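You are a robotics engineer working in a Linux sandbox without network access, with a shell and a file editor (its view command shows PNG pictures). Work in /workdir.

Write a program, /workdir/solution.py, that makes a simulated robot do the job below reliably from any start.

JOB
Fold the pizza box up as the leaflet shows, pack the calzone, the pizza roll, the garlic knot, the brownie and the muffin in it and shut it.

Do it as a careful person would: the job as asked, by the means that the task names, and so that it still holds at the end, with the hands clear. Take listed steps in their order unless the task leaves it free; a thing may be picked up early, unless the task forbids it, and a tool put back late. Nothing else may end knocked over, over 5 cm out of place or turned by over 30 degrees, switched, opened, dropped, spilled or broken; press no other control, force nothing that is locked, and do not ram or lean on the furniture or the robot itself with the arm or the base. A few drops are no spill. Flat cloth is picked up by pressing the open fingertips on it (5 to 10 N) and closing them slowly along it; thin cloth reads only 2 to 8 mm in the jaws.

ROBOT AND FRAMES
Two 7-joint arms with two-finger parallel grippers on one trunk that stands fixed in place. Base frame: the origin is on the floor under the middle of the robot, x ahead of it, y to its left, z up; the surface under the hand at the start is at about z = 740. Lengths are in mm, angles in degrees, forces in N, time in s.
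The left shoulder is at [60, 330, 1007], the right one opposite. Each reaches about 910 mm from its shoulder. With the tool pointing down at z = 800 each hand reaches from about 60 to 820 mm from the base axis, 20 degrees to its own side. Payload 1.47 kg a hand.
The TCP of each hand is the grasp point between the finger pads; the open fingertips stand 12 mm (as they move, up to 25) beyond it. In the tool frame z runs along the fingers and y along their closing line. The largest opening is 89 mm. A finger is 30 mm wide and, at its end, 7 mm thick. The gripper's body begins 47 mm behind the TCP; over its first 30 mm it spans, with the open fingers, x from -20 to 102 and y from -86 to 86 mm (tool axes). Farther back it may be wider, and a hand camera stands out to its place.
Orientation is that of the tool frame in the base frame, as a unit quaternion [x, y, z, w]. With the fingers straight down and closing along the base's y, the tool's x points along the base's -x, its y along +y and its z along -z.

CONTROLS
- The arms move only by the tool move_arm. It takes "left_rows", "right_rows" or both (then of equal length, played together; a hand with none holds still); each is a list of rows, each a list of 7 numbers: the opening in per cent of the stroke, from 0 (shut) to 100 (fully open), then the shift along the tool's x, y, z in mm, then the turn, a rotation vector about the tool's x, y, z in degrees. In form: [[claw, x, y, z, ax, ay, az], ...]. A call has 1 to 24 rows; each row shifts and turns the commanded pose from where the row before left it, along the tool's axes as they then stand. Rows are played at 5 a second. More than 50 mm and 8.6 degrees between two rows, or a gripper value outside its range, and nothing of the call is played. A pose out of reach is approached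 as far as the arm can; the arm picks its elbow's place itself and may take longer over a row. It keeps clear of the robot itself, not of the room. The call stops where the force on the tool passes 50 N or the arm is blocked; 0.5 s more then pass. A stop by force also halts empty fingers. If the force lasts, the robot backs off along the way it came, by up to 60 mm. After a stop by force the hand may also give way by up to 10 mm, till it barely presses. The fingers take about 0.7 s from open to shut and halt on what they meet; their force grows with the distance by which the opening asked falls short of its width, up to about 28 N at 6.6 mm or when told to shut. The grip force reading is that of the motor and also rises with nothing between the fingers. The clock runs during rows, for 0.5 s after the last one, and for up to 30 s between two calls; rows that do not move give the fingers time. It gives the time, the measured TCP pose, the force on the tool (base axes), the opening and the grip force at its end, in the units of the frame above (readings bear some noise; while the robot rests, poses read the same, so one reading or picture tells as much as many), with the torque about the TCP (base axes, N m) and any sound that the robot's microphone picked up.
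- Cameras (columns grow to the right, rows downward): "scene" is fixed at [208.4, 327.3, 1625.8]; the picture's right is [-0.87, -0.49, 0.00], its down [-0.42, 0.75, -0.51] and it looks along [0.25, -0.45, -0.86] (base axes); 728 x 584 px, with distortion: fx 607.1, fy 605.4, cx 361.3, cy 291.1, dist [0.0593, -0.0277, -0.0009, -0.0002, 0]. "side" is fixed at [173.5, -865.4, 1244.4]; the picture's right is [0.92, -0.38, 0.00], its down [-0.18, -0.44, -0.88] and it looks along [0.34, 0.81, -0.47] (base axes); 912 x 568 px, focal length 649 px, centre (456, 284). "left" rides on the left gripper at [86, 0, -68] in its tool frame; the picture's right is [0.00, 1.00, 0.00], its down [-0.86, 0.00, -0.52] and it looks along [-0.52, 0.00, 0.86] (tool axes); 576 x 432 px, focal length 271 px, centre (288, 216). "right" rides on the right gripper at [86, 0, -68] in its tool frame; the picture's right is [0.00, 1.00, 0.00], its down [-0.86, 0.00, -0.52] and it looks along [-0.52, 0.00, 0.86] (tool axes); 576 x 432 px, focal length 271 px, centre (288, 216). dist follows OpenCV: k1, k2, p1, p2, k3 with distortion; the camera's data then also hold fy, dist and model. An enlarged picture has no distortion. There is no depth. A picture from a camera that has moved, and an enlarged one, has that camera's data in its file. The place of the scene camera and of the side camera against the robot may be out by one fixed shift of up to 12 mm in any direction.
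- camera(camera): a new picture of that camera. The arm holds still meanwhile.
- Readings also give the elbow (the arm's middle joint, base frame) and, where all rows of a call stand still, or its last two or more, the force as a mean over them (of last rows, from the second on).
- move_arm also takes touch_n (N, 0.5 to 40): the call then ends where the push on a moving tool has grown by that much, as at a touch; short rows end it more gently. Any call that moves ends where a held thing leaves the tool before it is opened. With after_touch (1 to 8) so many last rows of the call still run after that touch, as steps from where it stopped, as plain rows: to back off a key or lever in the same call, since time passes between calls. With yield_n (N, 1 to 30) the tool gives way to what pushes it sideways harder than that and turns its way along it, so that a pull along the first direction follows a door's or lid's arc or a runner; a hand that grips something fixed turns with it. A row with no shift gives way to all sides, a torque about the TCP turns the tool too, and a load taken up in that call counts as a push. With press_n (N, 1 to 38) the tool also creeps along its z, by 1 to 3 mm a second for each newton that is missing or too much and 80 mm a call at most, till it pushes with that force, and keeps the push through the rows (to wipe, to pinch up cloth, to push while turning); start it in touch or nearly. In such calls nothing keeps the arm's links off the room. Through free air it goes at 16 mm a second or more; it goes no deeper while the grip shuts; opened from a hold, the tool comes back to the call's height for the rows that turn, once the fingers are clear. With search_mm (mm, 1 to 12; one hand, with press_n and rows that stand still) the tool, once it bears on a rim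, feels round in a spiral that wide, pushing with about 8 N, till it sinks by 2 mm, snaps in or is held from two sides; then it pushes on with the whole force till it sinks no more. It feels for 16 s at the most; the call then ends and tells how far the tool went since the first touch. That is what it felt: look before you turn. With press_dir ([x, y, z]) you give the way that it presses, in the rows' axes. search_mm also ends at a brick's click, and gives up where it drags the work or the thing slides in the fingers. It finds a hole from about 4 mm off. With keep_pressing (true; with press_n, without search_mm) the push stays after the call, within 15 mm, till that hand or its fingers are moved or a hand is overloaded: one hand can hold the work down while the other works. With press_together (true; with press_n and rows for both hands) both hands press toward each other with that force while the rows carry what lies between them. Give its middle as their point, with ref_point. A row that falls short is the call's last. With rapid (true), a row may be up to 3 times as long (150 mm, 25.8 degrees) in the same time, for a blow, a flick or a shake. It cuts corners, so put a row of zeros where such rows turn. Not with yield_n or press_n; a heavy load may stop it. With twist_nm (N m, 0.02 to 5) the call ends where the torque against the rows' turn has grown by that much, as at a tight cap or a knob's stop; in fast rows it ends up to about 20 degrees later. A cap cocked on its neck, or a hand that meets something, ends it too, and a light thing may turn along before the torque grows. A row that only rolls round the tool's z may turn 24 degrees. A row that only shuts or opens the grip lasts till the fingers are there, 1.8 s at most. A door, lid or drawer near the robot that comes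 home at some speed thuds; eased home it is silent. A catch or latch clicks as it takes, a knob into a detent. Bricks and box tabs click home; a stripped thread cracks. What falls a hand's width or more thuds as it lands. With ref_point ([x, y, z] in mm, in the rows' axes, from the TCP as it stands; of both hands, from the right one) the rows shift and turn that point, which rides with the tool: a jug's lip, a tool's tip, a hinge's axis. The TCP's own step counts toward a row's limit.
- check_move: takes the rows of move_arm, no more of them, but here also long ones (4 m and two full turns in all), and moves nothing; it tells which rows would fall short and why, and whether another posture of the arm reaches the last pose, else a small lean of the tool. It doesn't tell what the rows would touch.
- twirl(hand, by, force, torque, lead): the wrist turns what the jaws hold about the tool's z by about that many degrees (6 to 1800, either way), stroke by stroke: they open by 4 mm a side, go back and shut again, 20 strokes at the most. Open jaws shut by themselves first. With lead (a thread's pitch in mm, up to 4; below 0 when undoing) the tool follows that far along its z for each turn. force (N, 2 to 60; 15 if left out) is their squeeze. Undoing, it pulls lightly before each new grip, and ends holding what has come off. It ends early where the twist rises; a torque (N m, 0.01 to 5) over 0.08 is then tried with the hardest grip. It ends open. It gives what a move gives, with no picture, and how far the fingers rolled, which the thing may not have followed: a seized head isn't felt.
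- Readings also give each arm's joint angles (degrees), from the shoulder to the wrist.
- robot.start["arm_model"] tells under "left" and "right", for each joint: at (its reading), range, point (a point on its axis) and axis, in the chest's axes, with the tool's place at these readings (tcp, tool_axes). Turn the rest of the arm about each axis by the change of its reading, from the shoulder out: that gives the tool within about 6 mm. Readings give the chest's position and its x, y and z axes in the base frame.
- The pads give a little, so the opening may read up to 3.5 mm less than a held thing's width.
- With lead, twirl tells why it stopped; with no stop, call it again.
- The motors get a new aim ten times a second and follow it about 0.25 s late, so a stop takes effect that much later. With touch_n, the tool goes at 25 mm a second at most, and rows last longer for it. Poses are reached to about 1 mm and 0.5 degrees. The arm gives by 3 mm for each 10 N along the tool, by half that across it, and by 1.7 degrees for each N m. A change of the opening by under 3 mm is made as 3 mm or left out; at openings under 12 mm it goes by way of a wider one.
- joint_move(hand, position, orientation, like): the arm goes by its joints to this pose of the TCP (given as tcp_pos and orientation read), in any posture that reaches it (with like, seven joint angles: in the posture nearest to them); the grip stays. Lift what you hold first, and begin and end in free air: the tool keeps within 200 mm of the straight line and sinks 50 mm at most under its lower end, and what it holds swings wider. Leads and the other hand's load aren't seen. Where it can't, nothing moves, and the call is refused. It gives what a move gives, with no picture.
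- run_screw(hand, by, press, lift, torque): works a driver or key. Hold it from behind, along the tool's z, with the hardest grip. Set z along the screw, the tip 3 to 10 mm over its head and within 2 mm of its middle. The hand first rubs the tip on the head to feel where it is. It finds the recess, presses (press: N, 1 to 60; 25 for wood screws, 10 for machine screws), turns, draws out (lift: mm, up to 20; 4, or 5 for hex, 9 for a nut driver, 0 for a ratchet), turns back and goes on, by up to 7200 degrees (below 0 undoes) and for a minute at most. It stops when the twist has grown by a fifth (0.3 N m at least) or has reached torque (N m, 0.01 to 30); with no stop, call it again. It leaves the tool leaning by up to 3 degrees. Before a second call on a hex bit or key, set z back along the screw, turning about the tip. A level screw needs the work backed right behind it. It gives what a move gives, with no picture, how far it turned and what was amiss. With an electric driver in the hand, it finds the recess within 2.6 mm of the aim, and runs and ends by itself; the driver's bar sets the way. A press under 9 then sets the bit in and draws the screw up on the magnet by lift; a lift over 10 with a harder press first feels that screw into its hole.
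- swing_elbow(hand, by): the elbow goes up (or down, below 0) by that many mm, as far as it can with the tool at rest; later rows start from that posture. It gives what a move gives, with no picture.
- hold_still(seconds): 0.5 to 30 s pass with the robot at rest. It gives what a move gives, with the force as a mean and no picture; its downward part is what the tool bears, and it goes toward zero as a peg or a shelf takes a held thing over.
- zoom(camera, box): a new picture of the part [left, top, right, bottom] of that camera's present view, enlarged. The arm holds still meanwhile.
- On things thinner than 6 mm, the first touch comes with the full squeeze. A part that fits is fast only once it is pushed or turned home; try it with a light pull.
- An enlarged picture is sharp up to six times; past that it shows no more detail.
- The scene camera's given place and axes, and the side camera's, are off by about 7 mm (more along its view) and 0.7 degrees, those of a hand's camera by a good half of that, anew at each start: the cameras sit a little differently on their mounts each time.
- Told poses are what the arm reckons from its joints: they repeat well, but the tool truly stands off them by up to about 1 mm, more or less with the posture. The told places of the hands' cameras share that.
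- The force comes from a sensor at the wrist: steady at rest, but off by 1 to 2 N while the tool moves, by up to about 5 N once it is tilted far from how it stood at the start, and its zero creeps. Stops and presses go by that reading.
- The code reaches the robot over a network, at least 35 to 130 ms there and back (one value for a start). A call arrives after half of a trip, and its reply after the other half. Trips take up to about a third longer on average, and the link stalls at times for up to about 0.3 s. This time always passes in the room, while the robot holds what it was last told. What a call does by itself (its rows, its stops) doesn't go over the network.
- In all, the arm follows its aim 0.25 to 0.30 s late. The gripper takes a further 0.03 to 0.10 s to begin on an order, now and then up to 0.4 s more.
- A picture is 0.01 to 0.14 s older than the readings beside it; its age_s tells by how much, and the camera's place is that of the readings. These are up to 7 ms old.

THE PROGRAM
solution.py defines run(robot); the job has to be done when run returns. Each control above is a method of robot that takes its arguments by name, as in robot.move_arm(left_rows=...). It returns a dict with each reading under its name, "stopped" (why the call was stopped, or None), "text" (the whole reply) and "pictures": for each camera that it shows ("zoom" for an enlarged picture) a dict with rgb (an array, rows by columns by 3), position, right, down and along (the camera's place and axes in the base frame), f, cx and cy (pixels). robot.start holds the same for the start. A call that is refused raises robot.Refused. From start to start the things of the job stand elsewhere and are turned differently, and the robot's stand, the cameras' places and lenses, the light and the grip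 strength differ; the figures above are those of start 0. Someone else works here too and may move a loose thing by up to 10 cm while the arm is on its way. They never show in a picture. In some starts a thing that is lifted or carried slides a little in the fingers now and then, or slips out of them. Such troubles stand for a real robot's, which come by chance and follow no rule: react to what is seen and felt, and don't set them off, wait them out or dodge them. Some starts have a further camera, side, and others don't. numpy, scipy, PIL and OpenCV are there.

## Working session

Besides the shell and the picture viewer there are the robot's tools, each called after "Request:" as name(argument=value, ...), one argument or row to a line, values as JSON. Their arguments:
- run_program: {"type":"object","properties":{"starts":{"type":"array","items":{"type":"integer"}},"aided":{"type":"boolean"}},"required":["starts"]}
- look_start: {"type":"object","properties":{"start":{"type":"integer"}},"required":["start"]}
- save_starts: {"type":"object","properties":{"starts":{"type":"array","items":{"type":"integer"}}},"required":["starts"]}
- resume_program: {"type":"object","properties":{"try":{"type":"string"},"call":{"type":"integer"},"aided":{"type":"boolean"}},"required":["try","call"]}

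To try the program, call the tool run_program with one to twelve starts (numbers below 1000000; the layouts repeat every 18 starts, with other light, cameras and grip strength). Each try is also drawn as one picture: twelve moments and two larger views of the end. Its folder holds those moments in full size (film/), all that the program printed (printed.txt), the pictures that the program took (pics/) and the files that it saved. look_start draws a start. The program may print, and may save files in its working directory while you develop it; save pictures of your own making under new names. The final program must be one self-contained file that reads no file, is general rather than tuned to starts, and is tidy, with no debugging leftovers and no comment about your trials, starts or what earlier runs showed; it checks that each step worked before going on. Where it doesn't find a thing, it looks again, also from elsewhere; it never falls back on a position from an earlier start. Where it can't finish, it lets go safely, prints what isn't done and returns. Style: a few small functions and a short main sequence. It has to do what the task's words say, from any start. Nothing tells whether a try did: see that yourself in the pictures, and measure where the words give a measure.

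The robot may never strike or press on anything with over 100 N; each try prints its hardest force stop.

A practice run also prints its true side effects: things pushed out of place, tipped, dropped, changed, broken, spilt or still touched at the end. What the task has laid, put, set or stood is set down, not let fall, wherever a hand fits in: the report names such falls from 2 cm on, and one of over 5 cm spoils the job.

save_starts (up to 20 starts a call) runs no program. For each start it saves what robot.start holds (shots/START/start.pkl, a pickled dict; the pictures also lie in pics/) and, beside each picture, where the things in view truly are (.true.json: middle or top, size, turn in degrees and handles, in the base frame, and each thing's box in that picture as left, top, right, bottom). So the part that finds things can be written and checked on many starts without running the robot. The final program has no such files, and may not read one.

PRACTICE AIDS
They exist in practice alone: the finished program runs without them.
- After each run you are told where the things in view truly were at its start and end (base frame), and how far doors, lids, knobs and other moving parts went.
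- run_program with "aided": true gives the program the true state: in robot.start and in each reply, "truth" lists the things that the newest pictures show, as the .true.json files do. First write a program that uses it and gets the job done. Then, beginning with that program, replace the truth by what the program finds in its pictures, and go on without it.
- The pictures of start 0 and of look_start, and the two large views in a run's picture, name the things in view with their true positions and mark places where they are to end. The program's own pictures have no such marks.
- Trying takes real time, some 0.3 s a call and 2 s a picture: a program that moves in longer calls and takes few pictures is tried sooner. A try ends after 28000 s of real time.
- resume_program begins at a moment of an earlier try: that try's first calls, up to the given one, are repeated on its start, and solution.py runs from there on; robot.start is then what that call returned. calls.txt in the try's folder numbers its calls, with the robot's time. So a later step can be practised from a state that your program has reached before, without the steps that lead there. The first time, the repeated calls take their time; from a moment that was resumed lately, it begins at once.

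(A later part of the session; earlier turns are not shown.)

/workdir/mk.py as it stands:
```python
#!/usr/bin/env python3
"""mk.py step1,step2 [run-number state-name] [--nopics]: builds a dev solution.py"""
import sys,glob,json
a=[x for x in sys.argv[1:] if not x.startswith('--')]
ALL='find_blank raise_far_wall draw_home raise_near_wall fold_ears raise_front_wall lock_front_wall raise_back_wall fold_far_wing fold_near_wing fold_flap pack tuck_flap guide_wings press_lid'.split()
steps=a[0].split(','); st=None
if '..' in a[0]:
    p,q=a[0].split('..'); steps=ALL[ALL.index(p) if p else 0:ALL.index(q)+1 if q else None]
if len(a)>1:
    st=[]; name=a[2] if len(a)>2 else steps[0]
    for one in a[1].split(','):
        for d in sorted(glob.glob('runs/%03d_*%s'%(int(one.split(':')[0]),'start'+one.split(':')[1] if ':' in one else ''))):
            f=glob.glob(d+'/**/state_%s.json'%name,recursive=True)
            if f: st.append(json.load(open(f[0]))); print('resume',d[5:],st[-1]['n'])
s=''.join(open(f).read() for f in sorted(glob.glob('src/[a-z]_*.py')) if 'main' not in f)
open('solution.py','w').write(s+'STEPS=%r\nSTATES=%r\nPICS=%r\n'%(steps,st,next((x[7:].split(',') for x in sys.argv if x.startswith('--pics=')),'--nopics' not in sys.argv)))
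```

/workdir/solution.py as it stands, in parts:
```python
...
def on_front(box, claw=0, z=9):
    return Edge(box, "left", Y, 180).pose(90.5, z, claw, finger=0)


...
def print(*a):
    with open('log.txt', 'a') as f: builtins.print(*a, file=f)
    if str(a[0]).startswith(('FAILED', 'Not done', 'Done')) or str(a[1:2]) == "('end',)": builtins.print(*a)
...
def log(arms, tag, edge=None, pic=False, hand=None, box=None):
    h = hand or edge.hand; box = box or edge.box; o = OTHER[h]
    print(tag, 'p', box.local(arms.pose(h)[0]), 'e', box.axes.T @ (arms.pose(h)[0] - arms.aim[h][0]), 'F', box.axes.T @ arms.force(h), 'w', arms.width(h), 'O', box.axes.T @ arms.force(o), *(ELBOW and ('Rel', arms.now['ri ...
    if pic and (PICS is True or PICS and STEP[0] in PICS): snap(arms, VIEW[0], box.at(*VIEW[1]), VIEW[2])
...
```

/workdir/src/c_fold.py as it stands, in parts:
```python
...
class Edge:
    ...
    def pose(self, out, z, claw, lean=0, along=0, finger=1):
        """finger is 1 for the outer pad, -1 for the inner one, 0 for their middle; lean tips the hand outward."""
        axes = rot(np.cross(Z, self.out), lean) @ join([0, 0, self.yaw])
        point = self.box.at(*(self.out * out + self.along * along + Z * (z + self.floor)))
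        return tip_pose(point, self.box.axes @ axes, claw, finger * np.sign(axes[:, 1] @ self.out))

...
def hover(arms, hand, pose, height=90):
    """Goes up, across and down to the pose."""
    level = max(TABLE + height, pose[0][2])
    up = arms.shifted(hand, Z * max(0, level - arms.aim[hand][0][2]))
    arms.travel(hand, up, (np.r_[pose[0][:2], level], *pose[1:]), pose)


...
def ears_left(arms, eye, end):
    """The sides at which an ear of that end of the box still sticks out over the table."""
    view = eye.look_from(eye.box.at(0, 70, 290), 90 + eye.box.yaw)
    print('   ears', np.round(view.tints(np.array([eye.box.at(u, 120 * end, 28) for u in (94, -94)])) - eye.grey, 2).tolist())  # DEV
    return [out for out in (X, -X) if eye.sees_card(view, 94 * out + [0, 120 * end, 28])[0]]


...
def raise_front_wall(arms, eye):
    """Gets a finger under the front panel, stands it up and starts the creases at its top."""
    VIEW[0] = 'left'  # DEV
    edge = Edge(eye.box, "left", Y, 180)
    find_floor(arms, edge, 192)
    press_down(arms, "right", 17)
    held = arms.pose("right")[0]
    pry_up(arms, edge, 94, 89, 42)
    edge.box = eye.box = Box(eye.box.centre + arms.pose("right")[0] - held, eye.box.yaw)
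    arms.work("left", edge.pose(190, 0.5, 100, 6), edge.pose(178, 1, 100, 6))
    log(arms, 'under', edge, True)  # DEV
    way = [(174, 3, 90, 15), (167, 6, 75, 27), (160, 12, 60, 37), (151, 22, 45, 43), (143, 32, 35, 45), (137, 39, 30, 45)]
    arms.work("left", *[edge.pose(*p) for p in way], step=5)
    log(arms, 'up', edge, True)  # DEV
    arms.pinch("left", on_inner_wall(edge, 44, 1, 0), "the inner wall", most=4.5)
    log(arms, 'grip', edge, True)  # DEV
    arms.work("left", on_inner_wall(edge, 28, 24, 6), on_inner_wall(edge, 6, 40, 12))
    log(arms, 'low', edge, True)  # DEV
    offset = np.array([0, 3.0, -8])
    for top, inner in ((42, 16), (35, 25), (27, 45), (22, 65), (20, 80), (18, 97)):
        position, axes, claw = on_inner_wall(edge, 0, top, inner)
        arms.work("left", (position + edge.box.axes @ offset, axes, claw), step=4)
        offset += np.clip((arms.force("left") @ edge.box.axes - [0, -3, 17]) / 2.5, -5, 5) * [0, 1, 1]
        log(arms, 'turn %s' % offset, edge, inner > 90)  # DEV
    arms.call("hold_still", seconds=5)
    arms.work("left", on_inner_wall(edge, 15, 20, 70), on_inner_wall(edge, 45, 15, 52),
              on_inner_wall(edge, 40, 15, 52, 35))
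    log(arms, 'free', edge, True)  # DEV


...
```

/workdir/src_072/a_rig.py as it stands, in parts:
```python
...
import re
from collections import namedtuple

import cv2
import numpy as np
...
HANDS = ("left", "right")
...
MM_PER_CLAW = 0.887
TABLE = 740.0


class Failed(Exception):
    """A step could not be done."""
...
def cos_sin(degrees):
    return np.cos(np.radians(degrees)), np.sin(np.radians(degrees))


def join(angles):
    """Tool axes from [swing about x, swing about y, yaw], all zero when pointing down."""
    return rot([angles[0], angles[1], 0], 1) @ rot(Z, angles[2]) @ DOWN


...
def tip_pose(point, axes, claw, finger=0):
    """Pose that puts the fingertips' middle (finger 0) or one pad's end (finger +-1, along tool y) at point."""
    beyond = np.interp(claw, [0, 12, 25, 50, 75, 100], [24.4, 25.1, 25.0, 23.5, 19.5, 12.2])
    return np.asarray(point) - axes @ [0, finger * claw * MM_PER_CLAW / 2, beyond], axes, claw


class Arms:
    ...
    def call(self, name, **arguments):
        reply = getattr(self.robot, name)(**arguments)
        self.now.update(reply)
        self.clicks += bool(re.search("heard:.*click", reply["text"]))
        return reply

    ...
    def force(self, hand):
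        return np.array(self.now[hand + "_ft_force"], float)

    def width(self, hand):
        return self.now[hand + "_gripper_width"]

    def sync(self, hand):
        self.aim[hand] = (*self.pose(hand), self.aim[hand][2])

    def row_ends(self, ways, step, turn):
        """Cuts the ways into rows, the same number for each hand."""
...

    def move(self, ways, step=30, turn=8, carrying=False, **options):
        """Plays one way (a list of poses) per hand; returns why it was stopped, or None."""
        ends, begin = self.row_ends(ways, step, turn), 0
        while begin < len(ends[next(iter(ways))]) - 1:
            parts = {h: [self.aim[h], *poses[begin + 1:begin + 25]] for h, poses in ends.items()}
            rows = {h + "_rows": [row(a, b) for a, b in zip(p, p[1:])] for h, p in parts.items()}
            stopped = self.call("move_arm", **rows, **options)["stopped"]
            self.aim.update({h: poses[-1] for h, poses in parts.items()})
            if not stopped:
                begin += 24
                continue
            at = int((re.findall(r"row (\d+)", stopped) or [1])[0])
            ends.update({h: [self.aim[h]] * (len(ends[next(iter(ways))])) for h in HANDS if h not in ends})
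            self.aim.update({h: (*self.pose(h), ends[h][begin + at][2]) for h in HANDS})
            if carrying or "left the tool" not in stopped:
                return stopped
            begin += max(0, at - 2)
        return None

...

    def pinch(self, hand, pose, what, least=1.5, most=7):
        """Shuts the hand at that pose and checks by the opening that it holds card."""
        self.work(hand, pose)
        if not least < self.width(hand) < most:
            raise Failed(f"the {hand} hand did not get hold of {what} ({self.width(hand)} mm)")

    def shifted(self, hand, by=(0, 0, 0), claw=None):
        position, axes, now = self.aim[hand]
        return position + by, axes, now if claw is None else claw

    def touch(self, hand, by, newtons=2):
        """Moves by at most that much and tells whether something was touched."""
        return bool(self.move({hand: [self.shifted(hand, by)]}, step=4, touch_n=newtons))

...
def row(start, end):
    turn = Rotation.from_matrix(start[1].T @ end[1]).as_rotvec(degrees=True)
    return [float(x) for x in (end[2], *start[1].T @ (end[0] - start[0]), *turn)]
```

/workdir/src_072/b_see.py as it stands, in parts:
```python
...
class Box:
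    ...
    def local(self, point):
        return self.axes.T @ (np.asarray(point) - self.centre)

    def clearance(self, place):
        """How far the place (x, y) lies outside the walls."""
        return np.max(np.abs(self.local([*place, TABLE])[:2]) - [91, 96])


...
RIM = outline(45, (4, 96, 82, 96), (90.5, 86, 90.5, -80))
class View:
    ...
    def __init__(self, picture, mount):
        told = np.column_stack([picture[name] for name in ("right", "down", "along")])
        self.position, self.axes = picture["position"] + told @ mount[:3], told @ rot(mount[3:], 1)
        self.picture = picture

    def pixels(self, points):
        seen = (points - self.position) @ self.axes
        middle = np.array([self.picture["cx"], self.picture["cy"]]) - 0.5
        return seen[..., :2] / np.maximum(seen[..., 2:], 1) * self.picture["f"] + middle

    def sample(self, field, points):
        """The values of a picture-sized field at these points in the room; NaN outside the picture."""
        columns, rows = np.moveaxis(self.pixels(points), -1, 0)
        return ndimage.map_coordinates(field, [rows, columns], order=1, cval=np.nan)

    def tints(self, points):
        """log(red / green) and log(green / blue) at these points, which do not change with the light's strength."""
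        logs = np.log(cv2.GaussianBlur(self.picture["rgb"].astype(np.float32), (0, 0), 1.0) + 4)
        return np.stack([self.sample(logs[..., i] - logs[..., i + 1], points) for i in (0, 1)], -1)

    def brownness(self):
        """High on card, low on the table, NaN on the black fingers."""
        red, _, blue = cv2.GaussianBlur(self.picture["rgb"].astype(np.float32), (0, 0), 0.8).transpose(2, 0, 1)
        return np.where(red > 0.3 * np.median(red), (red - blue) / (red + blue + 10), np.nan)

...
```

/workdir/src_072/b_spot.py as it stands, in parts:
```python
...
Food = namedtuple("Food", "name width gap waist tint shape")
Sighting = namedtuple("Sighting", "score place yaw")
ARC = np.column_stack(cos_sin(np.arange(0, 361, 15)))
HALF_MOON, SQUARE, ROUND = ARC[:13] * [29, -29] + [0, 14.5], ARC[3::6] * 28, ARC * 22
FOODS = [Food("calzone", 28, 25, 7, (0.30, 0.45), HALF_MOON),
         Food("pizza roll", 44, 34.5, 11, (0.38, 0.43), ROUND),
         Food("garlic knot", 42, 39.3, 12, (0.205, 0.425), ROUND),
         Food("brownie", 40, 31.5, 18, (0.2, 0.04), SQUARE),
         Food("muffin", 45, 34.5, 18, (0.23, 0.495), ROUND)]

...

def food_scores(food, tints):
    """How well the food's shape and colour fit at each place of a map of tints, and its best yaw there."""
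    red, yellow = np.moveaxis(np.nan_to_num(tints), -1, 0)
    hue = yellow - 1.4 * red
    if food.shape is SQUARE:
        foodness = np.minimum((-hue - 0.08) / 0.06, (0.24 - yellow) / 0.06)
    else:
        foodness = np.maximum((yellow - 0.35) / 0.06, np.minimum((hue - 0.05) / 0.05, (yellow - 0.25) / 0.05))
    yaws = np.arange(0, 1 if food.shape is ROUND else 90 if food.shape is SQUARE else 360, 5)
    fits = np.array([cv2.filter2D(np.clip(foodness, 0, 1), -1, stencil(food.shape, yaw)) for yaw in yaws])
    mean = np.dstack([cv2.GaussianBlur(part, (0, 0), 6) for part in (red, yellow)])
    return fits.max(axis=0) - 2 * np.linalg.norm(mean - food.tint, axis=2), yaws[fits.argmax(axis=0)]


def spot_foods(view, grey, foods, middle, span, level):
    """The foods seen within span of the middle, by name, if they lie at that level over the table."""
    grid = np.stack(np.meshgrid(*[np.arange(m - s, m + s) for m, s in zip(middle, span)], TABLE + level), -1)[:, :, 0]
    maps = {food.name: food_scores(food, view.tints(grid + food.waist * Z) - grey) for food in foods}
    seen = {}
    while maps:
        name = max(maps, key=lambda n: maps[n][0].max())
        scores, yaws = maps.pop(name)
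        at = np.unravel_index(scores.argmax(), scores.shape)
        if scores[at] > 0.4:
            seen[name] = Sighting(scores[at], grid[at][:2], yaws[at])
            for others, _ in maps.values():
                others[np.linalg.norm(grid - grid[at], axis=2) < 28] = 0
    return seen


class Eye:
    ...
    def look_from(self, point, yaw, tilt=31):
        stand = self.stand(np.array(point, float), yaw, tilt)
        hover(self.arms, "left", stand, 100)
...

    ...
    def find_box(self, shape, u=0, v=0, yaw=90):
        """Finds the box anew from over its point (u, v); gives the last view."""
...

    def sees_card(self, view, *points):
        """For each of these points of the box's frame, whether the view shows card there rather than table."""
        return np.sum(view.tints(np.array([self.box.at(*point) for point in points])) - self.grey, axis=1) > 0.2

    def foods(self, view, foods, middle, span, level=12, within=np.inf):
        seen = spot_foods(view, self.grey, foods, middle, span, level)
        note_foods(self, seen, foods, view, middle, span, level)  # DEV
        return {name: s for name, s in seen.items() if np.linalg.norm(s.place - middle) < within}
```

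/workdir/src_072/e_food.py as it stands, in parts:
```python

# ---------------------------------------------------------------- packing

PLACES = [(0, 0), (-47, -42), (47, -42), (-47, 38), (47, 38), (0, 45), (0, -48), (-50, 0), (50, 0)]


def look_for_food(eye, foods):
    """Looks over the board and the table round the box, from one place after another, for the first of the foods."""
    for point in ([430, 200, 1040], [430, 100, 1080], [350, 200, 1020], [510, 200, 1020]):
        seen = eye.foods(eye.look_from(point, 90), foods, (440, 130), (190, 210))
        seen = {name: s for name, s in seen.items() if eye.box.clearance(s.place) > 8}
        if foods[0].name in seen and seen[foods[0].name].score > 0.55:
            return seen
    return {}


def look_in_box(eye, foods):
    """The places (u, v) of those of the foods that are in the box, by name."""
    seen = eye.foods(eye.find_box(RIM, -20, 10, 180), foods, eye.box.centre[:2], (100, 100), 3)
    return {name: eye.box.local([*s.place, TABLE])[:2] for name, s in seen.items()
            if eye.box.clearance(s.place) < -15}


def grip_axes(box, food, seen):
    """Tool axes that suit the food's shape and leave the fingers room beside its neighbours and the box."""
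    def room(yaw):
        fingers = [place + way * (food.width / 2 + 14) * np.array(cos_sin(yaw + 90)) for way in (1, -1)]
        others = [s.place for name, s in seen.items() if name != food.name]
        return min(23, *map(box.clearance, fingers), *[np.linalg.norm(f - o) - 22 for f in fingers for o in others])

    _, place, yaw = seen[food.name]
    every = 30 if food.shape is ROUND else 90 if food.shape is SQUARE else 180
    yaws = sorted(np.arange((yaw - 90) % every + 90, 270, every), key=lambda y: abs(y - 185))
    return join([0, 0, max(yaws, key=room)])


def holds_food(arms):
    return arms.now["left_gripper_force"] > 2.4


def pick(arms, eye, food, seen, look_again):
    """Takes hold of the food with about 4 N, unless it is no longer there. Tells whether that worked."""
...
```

```bash
cd /workdir; python3 - <<'E'
p='src/c_fold.py'; s=open(p).read()
a=s.index('    way = [(174, 3, 90, 15)'); b=s.index('\n',a)
s=s[:a]+'''    way = [(177, 7, 95, 9), (171, 18, 85, 15), (163, 29, 65, 25), (152, 32, 50, 35), (143, 36, 35, 42), (136, 39, 30, 45)]'''+s[b:]
s=s.replace('''    arms.work("left", *[edge.pose(*p) for p in way], step=5)
    log(arms, 'up', edge, True)  # DEV''','''    arms.work("left", *[edge.pose(*p) for p in way], step=5)
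    log(arms, 'up', edge, True)  # DEV''')
open(p,'w').write(s)

p='src/a_rig.py'; s=open(p).read()
a=s.index('    def move(self, ways'); b=s.index('    def pinch(self')
s=s[:a]+'''    def move(self, ways, step=30, turn=8, **options):
        """Plays one way (a list of poses) per hand; returns why it was stopped, or None."""
        ends = self.row_ends(ways, step, turn)
        for begin in range(0, min(map(len, ends.values())) - 1, 24):
            parts = {h: poses[begin:begin + 25] for h, poses in ends.items()}
            rows = {h + "_rows": [row(a, b) for a, b in zip(p, p[1:])] for h, p in parts.items()}
            reply = self.call("move_arm", **rows, **options)
            self.aim.update({h: poses[-1] for h, poses in parts.items()})
            stopped = reply["stopped"] or OUT_OF_REACH * (OUT_OF_REACH in reply["text"])
            if stopped:
                at = begin + int((re.findall(r"row (\\d+)", stopped) or [1])[0])
                self.aim = {h: (*self.pose(h), (ends[h][at] if h in ends else self.aim[h])[2]) for h in HANDS}
                if "left the tool" not in stopped:
                    return stopped
                return self.move({h: poses[max(1, at - 1):] for h, poses in ends.items()}, step, turn, **options)
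        return None

    def work(self, hand, *poses, step=12):
        """A move in touch with the work."""
        stopped = self.move({hand: poses}, step)
        if stopped:
            raise Failed(f"the {hand} hand was stopped: {stopped}")

    def travel(self, hand, *poses, step=40):
        """A move through free air that is checked for having arrived."""
        for way in (poses, poses[-2:], poses[-1:]):
            stopped = self.move({hand: way}, step)
            if stopped not in (None, OUT_OF_REACH):
                raise Failed(f"the {hand} hand was stopped: {stopped}")
            (position, axes), goal = self.pose(hand), poses[-1]
            turn_left = np.degrees(Rotation.from_matrix(axes.T @ goal[1]).magnitude())
            if np.linalg.norm(position - goal[0]) < 3.5 and turn_left < 1.5:
                return
            print('SHORT', hand, position - goal[0], turn_left, self.now[hand + '_joint angles'])  # DEV
            self.sync(hand)
        raise Failed(f"the {hand} hand does not reach {np.round(goal[0])}")

'''+s[b:]
s=s.replace('TABLE = 740.0\n','TABLE = 740.0\nOUT_OF_REACH = "out of reach"\n')
open(p,'w').write(s)

p='src/b_see.py'; s=open(p).read()
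s=s.replace('''        """log(red / green) and log(green / blue) at these points, which do not change with the light's strength."""
        logs = np.log(cv2.GaussianBlur(self.picture["rgb"].astype(np.float32), (0, 0), 1.0) + 4)
        return np.stack([self.sample(logs[..., i] - logs[..., i + 1], points) for i in (0, 1)], -1)
''','''        """log(red / green) and log(green / blue) at these points, which do not change with the light's strength."""
        return np.stack([self.sample(self.logs[..., i] - self.logs[..., i + 1], points) for i in (0, 1)], -1)

    def light(self, points):
        """The log of the brightness at these points over their median's."""
        logs = self.sample(self.logs[..., 0], points)
        return np.nan_to_num(logs - np.nanmedian(logs))
''')
s=s.replace('''        self.picture = picture

''','''        self.picture = picture

    @cached_property
    def logs(self):
        return np.log(cv2.GaussianBlur(self.picture["rgb"].astype(np.float32), (0, 0), 1.0) + 4)

''')
open(p,'w').write(s)
p='src/a_rig.py'; s=open(p).read()
s=s.replace('from collections import namedtuple\n','from collections import namedtuple\nfrom functools import cached_property\n')
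open(p,'w').write(s)

p='src/b_spot.py'; s=open(p).read()
s=s.replace('"score place yaw"','"score place yaw level"')
s=s.replace('44, 34.5, 11','44, 39.5, 11').replace('42, 39.3, 12','42, 38.7, 12').replace('40, 31.5, 18','40, 35.5, 18').replace('45, 34.5, 18','45, 40.5, 18')
s=s.replace('''def food_scores(food, tints):
    """How well the food's shape and colour fit at each place of a map of tints, and its best yaw there."""
    red, yellow = np.moveaxis(np.nan_to_num(tints), -1, 0)
''','''def food_scores(food, view, grey, grid):
    """How well the food's shape and colour fit at each point of the grid, and its best yaw there."""
    red, yellow = np.moveaxis(np.nan_to_num(view.tints(grid) - grey), -1, 0)
''')
s=s.replace('''        foodness = np.maximum((yellow - 0.35) / 0.06, np.minimum((hue - 0.05) / 0.05, (yellow - 0.25) / 0.05))
''','''        crust, dough, sauce = (yellow - 0.35) / 0.06, np.minimum(hue - 0.05, yellow - 0.25) / 0.05, (red - 0.27) / 0.05
        foodness = np.minimum(np.max([crust, dough, sauce], axis=0), (view.light(grid) + 0.6) / 0.2)
''')
s=s.replace("food_scores(food, view.tints(grid + food.waist * Z) - grey)","food_scores(food, view, grey, grid + food.waist * Z)")
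s=s.replace("scores[at] > 0.4:","scores[at] > 0.45:").replace("yaws[at])\n","yaws[at], level)\n")
s=s.replace('''    def sees_card(self, view, *points):
        """For each of these points of the box's frame, whether the view shows card there rather than table."""
        return np.sum(view.tints(np.array([self.box.at(*point) for point in points])) - self.grey, axis=1) > 0.2
''','''    def sees_brown(self, view, points):
        """For each of these points, whether the view shows card or wood there rather than the table."""
        return np.sum(view.tints(np.array(points)) - self.grey, axis=1) > 0.2
''')
s=s.replace("span, level=12, within=np.inf)","span, level, within=np.inf)")
open(p,'w').write(s)
p='src/c_fold.py'; s=open(p).read()
s=s.replace("eye.sees_card(view, 94 * out + [0, 120 * end, 28])[0]]","eye.sees_brown(view, [eye.box.at(94 * out[0], 120 * end, 28)])[0]]")
open(p,'w').write(s)

open('src/e_food.py','w').write('''

# ---------------------------------------------------------------- packing

PLACES = [(0, 0), (-39, -48), (39, -48), (-39, 47), (39, 47), (-39, 0), (39, 0), (0, 47), (0, -48)]
BOARD, FLOOR = 12, 3


def look_for_food(eye, foods):
    """Looks over the board and the table round the box, from one place after another, for the first of the foods."""
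    food = foods[0]
    for point in ([430, 200, 1040], [430, 100, 1080], [350, 200, 1020], [510, 200, 1020]):
        view = eye.look_from(point, 90)
        seen = eye.foods(view, foods, (440, 130), (190, 210), BOARD)
        seen = {name: s for name, s in seen.items() if eye.box.clearance(s.place) > 8 and s.score > 0.55}
        if food.name in seen:
            place = seen[food.name].place
            brown = eye.sees_brown(view, [(*p, TABLE + BOARD) for p in place + 36 * ARC[:24]])
            if not np.any(brown[:12] & brown[12:]):
                seen.update(eye.foods(view, [food], place, (45, 45), 0, within=20))
            return seen
    return {}


def look_in_box(eye, foods, aside=0):
    """The places (u, v) of those of the foods that are in the box."""
    seen = eye.foods(eye.find_box(RIM, -20, 10 + aside, 180), foods, eye.box.centre[:2], (100, 100), FLOOR)
    return [eye.box.local([*s.place, TABLE])[:2] for s in seen.values()
            if eye.box.clearance(s.place) < -15 and s.score > 0.53]


def grip_axes(box, food, seen):
    """Tool axes that suit the food's shape and leave the fingers room beside its neighbours and the box."""
    def room(yaw):
        fingers = [place + way * (food.width / 2 + 14) * np.array(cos_sin(yaw + 90)) for way in (1, -1)]
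        others = [s.place for name, s in seen.items() if name != food.name]
        return min(20, *map(box.clearance, fingers), *[np.linalg.norm(f - o) - 22 for f in fingers for o in others])

    _, place, yaw, _ = seen[food.name]
    every = 15 if food.shape is ROUND else 90 if food.shape is SQUARE else 180
    yaws = sorted(np.arange((yaw - 40) % every + 40, 220, every), key=lambda y: abs(y - 90 - box.yaw))
    return join([0, 0, max(yaws, key=room)])


def holds_food(arms):
    readings = [arms.call("hold_still", seconds=0.5)["left_gripper_force"] for _ in range(3)]
    print('   holds', arms.width("left"), readings)  # DEV
    return np.mean(readings) > 0.55


def pick(arms, eye, food, seen, attempt):
    """Takes a light hold of the food, unless it is no longer there. Tells whether that worked."""
    (_, place, _, level), axes = seen[food.name], grip_axes(eye.box, food, seen)
    above = tip_pose([*place, TABLE + 50], axes, (food.width + 17) / MM_PER_CLAW)
    hover(arms, "left", above, 85)
    if attempt % 3 < 2 and not eye.foods(eye.view(), [food], place, (40, 40), level, within=9):
        return False
    arms.touch("left", (level - 55) * Z, 3)
    felt = 50 + arms.aim["left"][0][2] - above[0][2]
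    print('   floor', level, felt, arms.force("left"))  # DEV
    if level + 6 < felt < BOARD + 4:
        off_board = axes[:, 1] * np.sign(-axes[1, 1])
        arms.move({"left": [arms.shifted("left", 2 * Z), arms.shifted("left", 2 * Z + 28 * off_board)]}, 4, touch_n=5)
    if felt > level + 6:
        return False
    gap = food.gap - attempt % 3 * 0.8
    arms.work("left", arms.shifted("left", 5 * Z), arms.shifted("left", 5 * Z, gap / MM_PER_CLAW))
    return holds_food(arms)


def put(arms, box, place):
    """Carries the held food low over the front wall and sets it down at that place in the box."""
    (position, held, claw), axes = arms.aim["left"], join([0, 0, box.yaw + 90])
    (u, v, _), height = box.local(position), 50 if box.clearance(position[:2]) > 50 else 58
    way = [(u, v, height), (u, min(v, 170), height), (place[0], 150, height), (place[0], 130, 58), (place[0], 47, 58),
           (place[0], max(place[1], 25), 37), (*place, 37)]
    arms.work("left", tip_pose(box.at(*way[0]), held, claw), *[tip_pose(box.at(*p), axes, claw) for p in way], step=20)
    print('   carried', arms.width("left"), arms.now["left_gripper_force"], arms.force("left"))  # DEV
    arms.touch("left", -31 * Z, 3)


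def pack(arms, eye):
    arms.work("left", on_front(eye.box, 30))
    packed = look_in_box(eye, [])
    for count, food in enumerate(FOODS):
        for attempt in range(8):
            seen = look_for_food(eye, FOODS[count:])
            held = food.name in seen and pick(arms, eye, food, seen, attempt)
            if held:
                put(arms, eye.box, max(PLACES, key=lambda p: min([58] + [np.hypot(*(p - q)) for q in packed])))
            arms.work("left", arms.shifted("left", claw=max(arms.aim["left"][2], (food.width + 6) / MM_PER_CLAW)))
            if held or not seen or attempt:
                packed = look_in_box(eye, FOODS[:count + 1], attempt % 3 * 20)
            if len(packed) > count:
                break
        else:
            raise Failed(f"the {food.name} is not in the box")
''')
E
grep -n "carrying\|sees_card" src/*.py; ./mk.py .. --pics=raise_front_wall && python3 -c "import ast;ast.parse(open('solution.py').read())"
```

```text
(no output)
```

Request:
run_program(
  starts=[44,57,20,19,24,28],
  aided=true,
)

```text
start 44: the program ran to its end; ended at 653 s after 329 calls; force stops 0; side effects: none; picture: runs/079_start44/film.png
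truly, at the start (base frame, mm): pizza box middle [516.0, -141.0, 741.0], turned 166.0 degrees; calzone middle [330.0, 195.0, 764.0], turned -92.0 degrees; pizza box inside top [516.0, -142.0, 743.0], turned 166.0 degrees; pizza roll middle [432.0, 194.0, 763.0], turned -92.0 degrees; garlic knot middle [534.0, 190.0, 763.0], turned -92.0 degrees; brownie middle [378.0, 124.0, 763.0], turned -92.0 degrees; muffin middle [480.0, 120.0, 766.0], turned -92.0 degrees; pizza box front wall middle [544.0, -28.0, 741.0], turned to -0.0 degrees (shut 90.0, open 0.0); pizza box right side middle [409.0, -115.0, 741.0], turned to 0.0 degrees (shut 90.0, open 0.0); pizza box wall top middle [549.0, -4.0, 741.0], turned to 0.0 degrees (shut 90.0, open 0.0); pizza box right front ear middle [437.0, 0.0, 741.0], turned to -0.0 degrees (shut 90.0, open 0.0); pizza box inner wall middle [555.0, 20.0, 741.0], turned to 0.0 degrees (shut 90.0, open 0.0); pizza box left side middle [624.0, -167.0, 741.0], turned to 0.0 degrees (shut 90.0, open 0.0); pizza box back wall middle [489.0, -253.0, 741.0], turned to -0.0 degrees (shut 90.0, open 0.0); pizza box left front ear middle [651.0, -53.0, 741.0], turned to -0.0 degrees (shut 90.0, open 0.0); pizza box right back ear middle [381.0, -226.0, 741.0], turned to 0.0 degrees (shut 90.0, open 0.0)
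truly, at the end (base frame, mm): pizza box middle [435.0, -77.0, 741.0], turned 170.0 degrees; calzone middle [434.0, -74.0, 755.0], turned 170.0 degrees; pizza box inside top [435.0, -79.0, 743.0], turned 170.0 degrees; pizza roll middle [387.0, -122.0, 754.0], turned -115.0 degrees; garlic knot middle [463.0, -132.0, 754.0], turned -116.0 degrees; brownie middle [479.0, -40.0, 754.0], turned -100.0 degrees; muffin middle [402.0, -25.0, 757.0], turned -116.0 degrees; pizza box wall top middle [451.0, 12.0, 785.0], turned to 74.5 degrees (shut 90.0, open 0.0); pizza box lid middle [435.0, -82.0, 782.0], turned to 91.0 degrees (shut 90.0, open 0.0); pizza box left lid wing middle [519.0, -94.0, 766.0], turned to 87.4 degrees (shut 90.0, open 0.0); pizza box left side middle [523.0, -93.0, 763.0], turned to 89.1 degrees (shut 90.0, open 0.0); pizza box inner wall middle [451.0, 9.0, 765.0], turned to 104.2 degrees (shut 90.0, open 0.0); pizza box front wall middle [452.0, 16.0, 763.0], turned to 89.6 degrees (shut 90.0, open 0.0); pizza box left back ear middle [484.0, -178.0, 763.0], turned to 89.8 degrees (shut 90.0, open 0.0); pizza box right front ear middle [390.0, 23.0, 763.0], turned to 89.6 degrees (shut 90.0, open 0.0); pizza box left front ear middle [513.0, 1.0, 763.0], turned to 89.6 degrees (shut 90.0, open 0.0)
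truly, parts that move: pizza box front wall turns from 90 (shut) to 0 (open) degrees: -0 at the start, -0.3 to 90.7 on the way, 89.6 at the end; pizza box right side turns from 90 (shut) to 0 (open) degrees: 0 at the start, 0 to 137.3 on the way, 88.4 at the end; pizza box wall top turns from 90 (shut) to 0 (open) degrees: 0 at the start, 0 to 81.1 on the way, 74.5 at the end; pizza box right front ear turns from 90 (shut) to 0 (open) degrees: -0 at the start, -4 to 156.6 on the way, 89.6 at the end; pizza box inner wall turns from 90 (shut) to 0 (open) degrees: 0 at the start, -4 to 128.8 on the way, 104.2 at the end; pizza box left side turns from 90 (shut) to 0 (open) degrees: 0 at the start, 0 to 135.6 on the way, 89.1 at the end; pizza box back wall turns from 90 (shut) to 0 (open) degrees: -0 at the start, -0.2 to 90 on the way, 90 at the end; pizza box left front ear turns from 90 (shut) to 0 (open) degrees: -0 at the start, -2.4 to 156.2 on the way, 89.6 at the end
== end call 329 t 653.3

start 57: the program ran to its end; ended at 630 s after 321 calls; force stops 0; side effects: none; picture: runs/079_start57/film.png
truly, at the start (base frame, mm): pizza box middle [438.0, -147.0, 741.0], turned 179.0 degrees; calzone middle [314.0, 191.0, 764.0], turned -82.0 degrees; pizza box inside top [438.0, -149.0, 743.0], turned 179.0 degrees; pizza roll middle [415.0, 209.0, 763.0], turned -82.0 degrees; garlic knot middle [516.0, 223.0, 763.0], turned -82.0 degrees; brownie middle [374.0, 130.0, 763.0], turned -82.0 degrees; muffin middle [475.0, 145.0, 766.0], turned -82.0 degrees; dishtowel middle [677.0, 156.0, 768.0], its own corners [[634.0, 176.0, 741.0], [664.0, 237.0, 766.0], [632.0, 220.0, 768.0], [717.0, 38.0, 754.0]], 16% lying open; bread board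 middle [420.0, 173.0, 746.0], turned -82.0 degrees; pizza box back wall middle [437.0, -263.0, 741.0], turned to -0.0 degrees (shut 90.0, open 0.0); pizza box right side middle [328.0, -146.0, 741.0], turned to 0.0 degrees (shut 90.0, open 0.0); pizza box left side middle [549.0, -149.0, 741.0], turned to 0.0 degrees (shut 90.0, open 0.0); pizza box front wall middle [440.0, -31.0, 741.0], turned to -0.0 degrees (shut 90.0, open 0.0); pizza box right back ear middle [326.0, -261.0, 741.0], turned to 0.0 degrees (shut 90.0, open 0.0); pizza box left back ear middle [547.0, -264.0, 741.0], turned to 0.0 degrees (shut 90.0, open 0.0); pizza box wall top middle [440.0, -7.0, 741.0], turned to 0.0 degrees (shut 90.0, open 0.0)
truly, at the end (base frame, mm): pizza box middle [431.0, -75.0, 741.0], turned 175.0 degrees; calzone middle [429.0, -72.0, 755.0], turned 176.0 degrees; pizza box inside top [430.0, -77.0, 743.0], turned 175.0 degrees; pizza roll middle [386.0, -121.0, 754.0], turned -102.0 degrees; garlic knot middle [465.0, -127.0, 754.0], turned -103.0 degrees; brownie middle [473.0, -33.0, 754.0], turned -96.0 degrees; muffin middle [394.0, -25.0, 757.0], turned -103.0 degrees; pizza box wall top middle [439.0, 15.0, 785.0], turned to 76.2 degrees (shut 90.0, open 0.0); pizza box lid middle [430.0, -80.0, 781.0], turned to 91.8 degrees (shut 90.0, open 0.0); pizza box inner wall middle [439.0, 12.0, 765.0], turned to 102.6 degrees (shut 90.0, open 0.0); pizza box left back ear middle [487.0, -172.0, 763.0], turned to 89.9 degrees (shut 90.0, open 0.0); pizza box leaflet middle [740.0, -206.0, 873.0], turned -99.0 degrees; pizza box front wall middle [440.0, 19.0, 763.0], turned to 89.5 degrees (shut 90.0, open 0.0); pizza box left lid wing middle [515.0, -86.0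, 764.0], turned to 87.4 degrees (shut 90.0, open 0.0); pizza box left side middle [520.0, -84.0, 763.0], turned to 89.2 degrees (shut 90.0, open 0.0); pizza box left front ear middle [501.0, 9.0, 763.0], turned to 89.6 degrees (shut 90.0, open 0.0)
truly, parts that move: pizza box back wall turns from 90 (shut) to 0 (open) degrees: -0 at the start, -0.3 to 90.6 on the way, 90.3 at the end; pizza box right side turns from 90 (shut) to 0 (open) degrees: 0 at the start, 0 to 136.1 on the way, 88.4 at the end; pizza box left side turns from 90 (shut) to 0 (open) degrees: 0 at the start, 0 to 133.6 on the way, 89.2 at the end; pizza box front wall turns from 90 (shut) to 0 (open) degrees: -0 at the start, -0.3 to 90.7 on the way, 89.5 at the end; pizza box right back ear turns from 90 (shut) to 0 (open) degrees: 0 at the start, -2.4 to 157.5 on the way, 89.7 at the end; pizza box left back ear turns from 90 (shut) to 0 (open) degrees: 0 at the start, 0 to 157.7 on the way, 89.9 at the end; pizza box wall top turns from 90 (shut) to 0 (open) degrees: 0 at the start, 0 to 82.6 on the way, 76.2 at the end; pizza box right lid wing turns from 90 (shut) to 0 (open) degrees: 0 at the start, 0 to 121 on the way, 86.6 at the end
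== end call 321 t 629.9

start 20: the program ran to its end; ended at 612 s after 326 calls; force stops 0; side effects: none; picture: runs/079_start20/film.png
truly, at the start (base frame, mm): pizza box middle [448.0, -166.0, 741.0], turned 153.0 degrees; calzone middle [325.0, 188.0, 764.0], turned -87.0 degrees; pizza box inside top [448.0, -167.0, 743.0], turned 153.0 degrees; pizza roll middle [426.0, 196.0, 763.0], turned -87.0 degrees; garlic knot middle [528.0, 200.0, 763.0], turned -87.0 degrees; brownie middle [379.0, 121.0, 763.0], turned -87.0 degrees; muffin middle [481.0, 126.0, 766.0], turned -87.0 degrees; pizza box front wall middle [500.0, -62.0, 741.0], turned to -0.0 degrees (shut 90.0, open 0.0); pizza box wall top middle [512.0, -40.0, 741.0], turned to 0.0 degrees (shut 90.0, open 0.0); pizza box right front ear middle [403.0, -11.0, 741.0], turned to -0.0 degrees (shut 90.0, open 0.0); pizza box inner wall middle [523.0, -18.0, 741.0], turned to 0.0 degrees (shut 90.0, open 0.0); pizza box right side middle [350.0, -116.0, 741.0], turned to 0.0 degrees (shut 90.0, open 0.0); pizza box left front ear middle [600.0, -110.0, 741.0], turned to -0.0 degrees (shut 90.0, open 0.0); pizza box left side middle [547.0, -215.0, 741.0], turned to 0.0 degrees (shut 90.0, open 0.0); pizza box back wall middle [397.0, -269.0, 741.0], turned to -0.0 degrees (shut 90.0, open 0.0); pizza box right back ear middle [298.0, -219.0, 741.0], turned to 0.0 degrees (shut 90.0, open 0.0)
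truly, at the end (base frame, mm): pizza box middle [437.0, -77.0, 741.0], turned 173.0 degrees; calzone middle [436.0, -73.0, 755.0], turned 173.0 degrees; pizza box inside top [437.0, -78.0, 743.0], turned 173.0 degrees; pizza roll middle [392.0, -122.0, 754.0], turned -108.0 degrees; garlic knot middle [469.0, -129.0, 754.0], turned -112.0 degrees; brownie middle [481.0, -34.0, 754.0], turned -97.0 degrees; muffin middle [402.0, -24.0, 757.0], turned -109.0 degrees; pizza box wall top middle [448.0, 14.0, 785.0], turned to 75.3 degrees (shut 90.0, open 0.0); pizza box lid middle [437.0, -81.0, 782.0], turned to 91.1 degrees (shut 90.0, open 0.0); pizza box left back ear middle [491.0, -174.0, 763.0], turned to 90.0 degrees (shut 90.0, open 0.0); pizza box left lid wing middle [522.0, -88.0, 765.0], turned to 87.4 degrees (shut 90.0, open 0.0); pizza box left side middle [526.0, -87.0, 763.0], turned to 89.1 degrees (shut 90.0, open 0.0); pizza box inner wall middle [447.0, 10.0, 765.0], turned to 103.4 degrees (shut 90.0, open 0.0); pizza box front wall middle [448.0, 17.0, 763.0], turned to 89.5 degrees (shut 90.0, open 0.0); pizza box right front ear middle [386.0, 21.0, 763.0], turned to 89.6 degrees (shut 90.0, open 0.0); pizza box left front ear middle [510.0, 7.0, 763.0], turned to 89.6 degrees (shut 90.0, open 0.0)
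truly, parts that move: pizza box front wall turns from 90 (shut) to 0 (open) degrees: -0 at the start, -0.3 to 90.6 on the way, 89.5 at the end; pizza box wall top turns from 90 (shut) to 0 (open) degrees: 0 at the start, 0 to 81.2 on the way, 75.3 at the end; pizza box right front ear turns from 90 (shut) to 0 (open) degrees: -0 at the start, -4.6 to 159.6 on the way, 89.6 at the end; pizza box inner wall turns from 90 (shut) to 0 (open) degrees: 0 at the start, -4.3 to 126.2 on the way, 103.4 at the end; pizza box right side turns from 90 (shut) to 0 (open) degrees: 0 at the start, 0 to 137.7 on the way, 88.4 at the end; pizza box left front ear turns from 90 (shut) to 0 (open) degrees: -0 at the start, -3 to 159.8 on the way, 89.6 at the end; pizza box left side turns from 90 (shut) to 0 (open) degrees: 0 at the start, 0 to 135.8 on the way, 89.1 at the end; pizza box back wall turns from 90 (shut) to 0 (open) degrees: -0 at the start, -0.4 to 90.6 on the way, 89.8 at the end
== end call 326 t 612.4

start 19: the program ran to its end; ended at 582 s after 313 calls; force stops 0; side effects: none; picture: runs/079_start19/film.png
truly, at the start (base frame, mm): pizza box middle [458.0, -161.0, 741.0], turned 176.0 degrees; calzone middle [328.0, 196.0, 764.0], turned -84.0 degrees; pizza box inside top [458.0, -162.0, 743.0], turned 176.0 degrees; pizza roll middle [429.0, 211.0, 763.0], turned -84.0 degrees; garlic knot middle [530.0, 222.0, 763.0], turned -84.0 degrees; brownie middle [386.0, 134.0, 763.0], turned -84.0 degrees; muffin middle [487.0, 145.0, 766.0], turned -84.0 degrees; pizza box front wall middle [465.0, -45.0, 741.0], turned to -0.0 degrees (shut 90.0, open 0.0); bread board middle [433.0, 175.0, 746.0], turned -84.0 degrees; pizza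 box wall top middle [467.0, -20.0, 741.0], turned to 0.0 degrees (shut 90.0, open 0.0); pizza box right side middle [347.0, -154.0, 741.0], turned to 0.0 degrees (shut 90.0, open 0.0); pizza box inner wall middle [468.0, 4.0, 741.0], turned to 0.0 degrees (shut 90.0, open 0.0); pizza box right front ear middle [355.0, -36.0, 741.0], turned to -0.0 degrees (shut 90.0, open 0.0); pizza box left side middle [568.0, -168.0, 741.0], turned to 0.0 degrees (shut 90.0, open 0.0); pizza box left front ear middle [576.0, -50.0, 741.0], turned to -0.0 degrees (shut 90.0, open 0.0); pizza box back wall middle [450.0, -276.0, 741.0], turned to -0.0 degrees (shut 90.0, open 0.0)
truly, at the end (base frame, mm): pizza box middle [434.0, -76.0, 741.0], turned 173.0 degrees; calzone middle [436.0, -71.0, 755.0], turned 173.0 degrees; pizza box inside top [434.0, -77.0, 743.0], turned 173.0 degrees; pizza roll middle [392.0, -122.0, 754.0], turned -105.0 degrees; garlic knot middle [471.0, -129.0, 754.0], turned -110.0 degrees; brownie middle [480.0, -35.0, 754.0], turned -97.0 degrees; muffin middle [400.0, -24.0, 757.0], turned -107.0 degrees; pizza box wall top middle [445.0, 15.0, 785.0], turned to 74.9 degrees (shut 90.0, open 0.0); pizza box lid middle [433.0, -80.0, 782.0], turned to 91.0 degrees (shut 90.0, open 0.0); pizza box inner wall middle [444.0, 11.0, 765.0], turned to 103.8 degrees (shut 90.0, open 0.0); pizza box left back ear middle [488.0, -174.0, 763.0], turned to 89.9 degrees (shut 90.0, open 0.0); pizza box left lid wing middle [518.0, -88.0, 765.0], turned to 87.4 degrees (shut 90.0, open 0.0); pizza box left side middle [523.0, -86.0, 763.0], turned to 89.1 degrees (shut 90.0, open 0.0); pizza box front wall middle [445.0, 18.0, 763.0], turned to 89.6 degrees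 (shut 90.0, open 0.0); pizza box left front ear middle [506.0, 7.0, 763.0], turned to 89.6 degrees (shut 90.0, open 0.0); pizza box right lid wing middle [349.0, -68.0, 765.0], turned to 87.4 degrees (shut 90.0, open 0.0)
truly, parts that move: pizza box front wall turns from 90 (shut) to 0 (open) degrees: -0 at the start, -0.3 to 90.7 on the way, 89.6 at the end; pizza box wall top turns from 90 (shut) to 0 (open) degrees: 0 at the start, 0 to 80.5 on the way, 74.9 at the end; pizza box right side turns from 90 (shut) to 0 (open) degrees: 0 at the start, 0 to 136.8 on the way, 88.5 at the end; pizza box inner wall turns from 90 (shut) to 0 (open) degrees: 0 at the start, -1.8 to 129.2 on the way, 103.8 at the end; pizza box right front ear turns from 90 (shut) to 0 (open) degrees: -0 at the start, -3.3 to 158.2 on the way, 89.6 at the end; pizza box left side turns from 90 (shut) to 0 (open) degrees: 0 at the start, 0 to 135.8 on the way, 89.1 at the end; pizza box left front ear turns from 90 (shut) to 0 (open) degrees: -0 at the start, -3 to 157.9 on the way, 89.6 at the end; pizza box back wall turns from 90 (shut) to 0 (open) degrees: -0 at the start, -0.2 to 90.6 on the way, 90.5 at the end
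== end call 313 t 582.1

start 24: the program ran to its end; ended at 583 s after 304 calls; force stops 0; side effects: pizza box lid is still touched; picture: runs/079_start24/film.png
truly, at the start (base frame, mm): pizza box middle [459.0, -137.0, 741.0], turned 174.0 degrees; calzone middle [334.0, 194.0, 764.0], turned -93.0 degrees; pizza box inside top [459.0, -139.0, 743.0], turned 174.0 degrees; pizza roll middle [436.0, 191.0, 763.0], turned -93.0 degrees; garlic knot middle [538.0, 186.0, 763.0], turned -93.0 degrees; brownie middle [381.0, 122.0, 763.0], turned -93.0 degrees; muffin middle [483.0, 117.0, 766.0], turned -93.0 degrees; pizza box right side middle [349.0, -126.0, 741.0], turned to 0.0 degrees (shut 90.0, open 0.0); pizza box front wall middle [471.0, -22.0, 741.0], turned to -0.0 degrees (shut 90.0, open 0.0); pizza box back wall middle [447.0, -252.0, 741.0], turned to -0.0 degrees (shut 90.0, open 0.0); pizza box left side middle [569.0, -148.0, 741.0], turned to 0.0 degrees (shut 90.0, open 0.0); pizza box wall top middle [473.0, 3.0, 741.0], turned to 0.0 degrees (shut 90.0, open 0.0); pizza box right front ear middle [361.0, -8.0, 741.0], turned to -0.0 degrees (shut 90.0, open 0.0); pizza box right back ear middle [337.0, -240.0, 741.0], turned to 0.0 degrees (shut 90.0, open 0.0); pizza box inner wall middle [476.0, 27.0, 741.0], turned to 0.0 degrees (shut 90.0, open 0.0); pizza box left front ear middle [581.0, -31.0, 741.0], turned to -0.0 degrees (shut 90.0, open 0.0)
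truly, at the end (base frame, mm): pizza box middle [439.0, -74.0, 741.0], turned 174.0 degrees; calzone middle [438.0, -71.0, 755.0], turned 174.0 degrees; pizza box inside top [439.0, -76.0, 743.0], turned 174.0 degrees; pizza roll middle [394.0, -119.0, 754.0], turned -114.0 degrees; garlic knot middle [473.0, -129.0, 754.0], turned -110.0 degrees; brownie middle [481.0, -34.0, 754.0], turned -96.0 degrees; muffin middle [402.0, -24.0, 757.0], turned -113.0 degrees; pizza box wall top middle [449.0, 16.0, 785.0], turned to 75.0 degrees (shut 90.0, open 0.0); pizza box lid middle [439.0, -79.0, 797.0], turned to 81.3 degrees (shut 90.0, open 0.0); pizza box inner wall middle [449.0, 13.0, 765.0], turned to 103.7 degrees (shut 90.0, open 0.0); pizza box front wall middle [450.0, 20.0, 763.0], turned to 89.6 degrees (shut 90.0, open 0.0); pizza box right front ear middle [387.0, 23.0, 764.0], turned to 89.5 degrees (shut 90.0, open 0.0); pizza box left front ear middle [511.0, 10.0, 764.0], turned to 89.5 degrees (shut 90.0, open 0.0); pizza box right lid wing middle [355.0, -65.0, 781.0], turned to 86.8 degrees (shut 90.0, open 0.0); pizza box left lid wing middle [524.0, -83.0, 781.0], turned to 86.8 degrees (shut 90.0, open 0.0); pizza box right side middle [350.0, -64.0, 763.0], turned to 88.5 degrees (shut 90.0, open 0.0)
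truly, parts that move: pizza box right side turns from 90 (shut) to 0 (open) degrees: 0 at the start, 0 to 137.4 on the way, 88.5 at the end; pizza box front wall turns from 90 (shut) to 0 (open) degrees: -0 at the start, -0.3 to 90.7 on the way, 89.6 at the end; pizza box back wall turns from 90 (shut) to 0 (open) degrees: -0 at the start, -0.2 to 90.2 on the way, 90.2 at the end; pizza box left side turns from 90 (shut) to 0 (open) degrees: 0 at the start, 0 to 134.9 on the way, 88.4 at the end; pizza box wall top turns from 90 (shut) to 0 (open) degrees: 0 at the start, 0 to 80.7 on the way, 75 at the end; pizza box right front ear turns from 90 (shut) to 0 (open) degrees: -0 at the start, -4.2 to 159.2 on the way, 89.5 at the end; pizza box right back ear turns from 90 (shut) to 0 (open) degrees: 0 at the start, -4.4 to 159.8 on the way, 89.6 at the end; pizza box inner wall turns from 90 (shut) to 0 (open) degrees: 0 at the start, -4.1 to 126.8 on the way, 103.7 at the end
FAILED press_lid the lid is not where it should be

start 28: the program ran to its end; ended at 568 s after 301 calls; force stops 0; side effects: pizza box lid is still touched; picture: runs/079_start28/film.png
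truly, at the start (base frame, mm): pizza box middle [467.0, -144.0, 741.0], turned 170.0 degrees; calzone middle [344.0, 189.0, 764.0], turned -90.0 degrees; pizza box inside top [466.0, -146.0, 743.0], turned 170.0 degrees; pizza roll middle [446.0, 191.0, 763.0], turned -90.0 degrees; garlic knot middle [548.0, 191.0, 763.0], turned -90.0 degrees; brownie middle [394.0, 120.0, 763.0], turned -90.0 degrees; muffin middle [496.0, 119.0, 766.0], turned -90.0 degrees; pizza box front wall middle [487.0, -30.0, 741.0], turned to -0.0 degrees (shut 90.0, open 0.0); pizza box right side middle [358.0, -124.0, 741.0], turned to 0.0 degrees (shut 90.0, open 0.0); pizza box wall top middle [492.0, -6.0, 741.0], turned to 0.0 degrees (shut 90.0, open 0.0); bread board middle [445.0, 155.0, 746.0], turned -90.0 degrees; pizza box right front ear middle [379.0, -8.0, 741.0], turned to -0.0 degrees (shut 90.0, open 0.0); pizza box inner wall middle [496.0, 18.0, 741.0], turned to 0.0 degrees (shut 90.0, open 0.0); pizza box left side middle [575.0, -164.0, 741.0], turned to 0.0 degrees (shut 90.0, open 0.0); pizza box left front ear middle [596.0, -48.0, 741.0], turned to -0.0 degrees (shut 90.0, open 0.0); pizza box back wall middle [446.0, -258.0, 741.0], turned to -0.0 degrees (shut 90.0, open 0.0)
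truly, at the end (base frame, mm): pizza box middle [434.0, -74.0, 741.0], turned 173.0 degrees; calzone middle [434.0, -71.0, 755.0], turned 172.0 degrees; pizza box inside top [434.0, -76.0, 743.0], turned 173.0 degrees; pizza roll middle [389.0, -120.0, 754.0], turned -111.0 degrees; garlic knot middle [465.0, -129.0, 754.0], turned -113.0 degrees; brownie middle [398.0, -23.0, 754.0], turned -97.0 degrees; muffin middle [477.0, -32.0, 757.0], turned -112.0 degrees; pizza box wall top middle [446.0, 16.0, 785.0], turned to 77.2 degrees (shut 90.0, open 0.0); pizza box lid middle [434.0, -80.0, 796.0], turned to 81.9 degrees (shut 90.0, open 0.0); pizza box inner wall middle [445.0, 12.0, 765.0], turned to 101.6 degrees (shut 90.0, open 0.0); pizza box front wall middle [446.0, 19.0, 763.0], turned to 89.5 degrees (shut 90.0, open 0.0); pizza box left front ear middle [508.0, 8.0, 764.0], turned to 89.5 degrees (shut 90.0, open 0.0); pizza box left lid wing middle [519.0, -85.0, 780.0], turned to 86.9 degrees (shut 90.0, open 0.0); pizza box right lid wing middle [350.0, -64.0, 780.0], turned to 86.9 degrees (shut 90.0, open 0.0); pizza box left side middle [523.0, -86.0, 763.0], turned to 88.5 degrees (shut 90.0, open 0.0); pizza box right side middle [346.0, -63.0, 763.0], turned to 88.6 degrees (shut 90.0, open 0.0)
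truly, parts that move: pizza box front wall turns from 90 (shut) to 0 (open) degrees: -0 at the start, -0.3 to 90.7 on the way, 89.5 at the end; pizza box right side turns from 90 (shut) to 0 (open) degrees: 0 at the start, 0 to 136.6 on the way, 88.6 at the end; pizza box wall top turns from 90 (shut) to 0 (open) degrees: 0 at the start, 0 to 82.7 on the way, 77.2 at the end; pizza box right front ear turns from 90 (shut) to 0 (open) degrees: -0 at the start, -3 to 160.1 on the way, 89.5 at the end; pizza box inner wall turns from 90 (shut) to 0 (open) degrees: 0 at the start, -3.5 to 128.5 on the way, 101.6 at the end; pizza box left side turns from 90 (shut) to 0 (open) degrees: 0 at the start, 0 to 135.7 on the way, 88.5 at the end; pizza box left front ear turns from 90 (shut) to 0 (open) degrees: -0 at the start, -2.6 to 156.3 on the way, 89.5 at the end; pizza box back wall turns from 90 (shut) to 0 (open) degrees: -0 at the start, -0.4 to 90.6 on the way, 89.4 at the end
FAILED press_lid the lid is not where it should be
```

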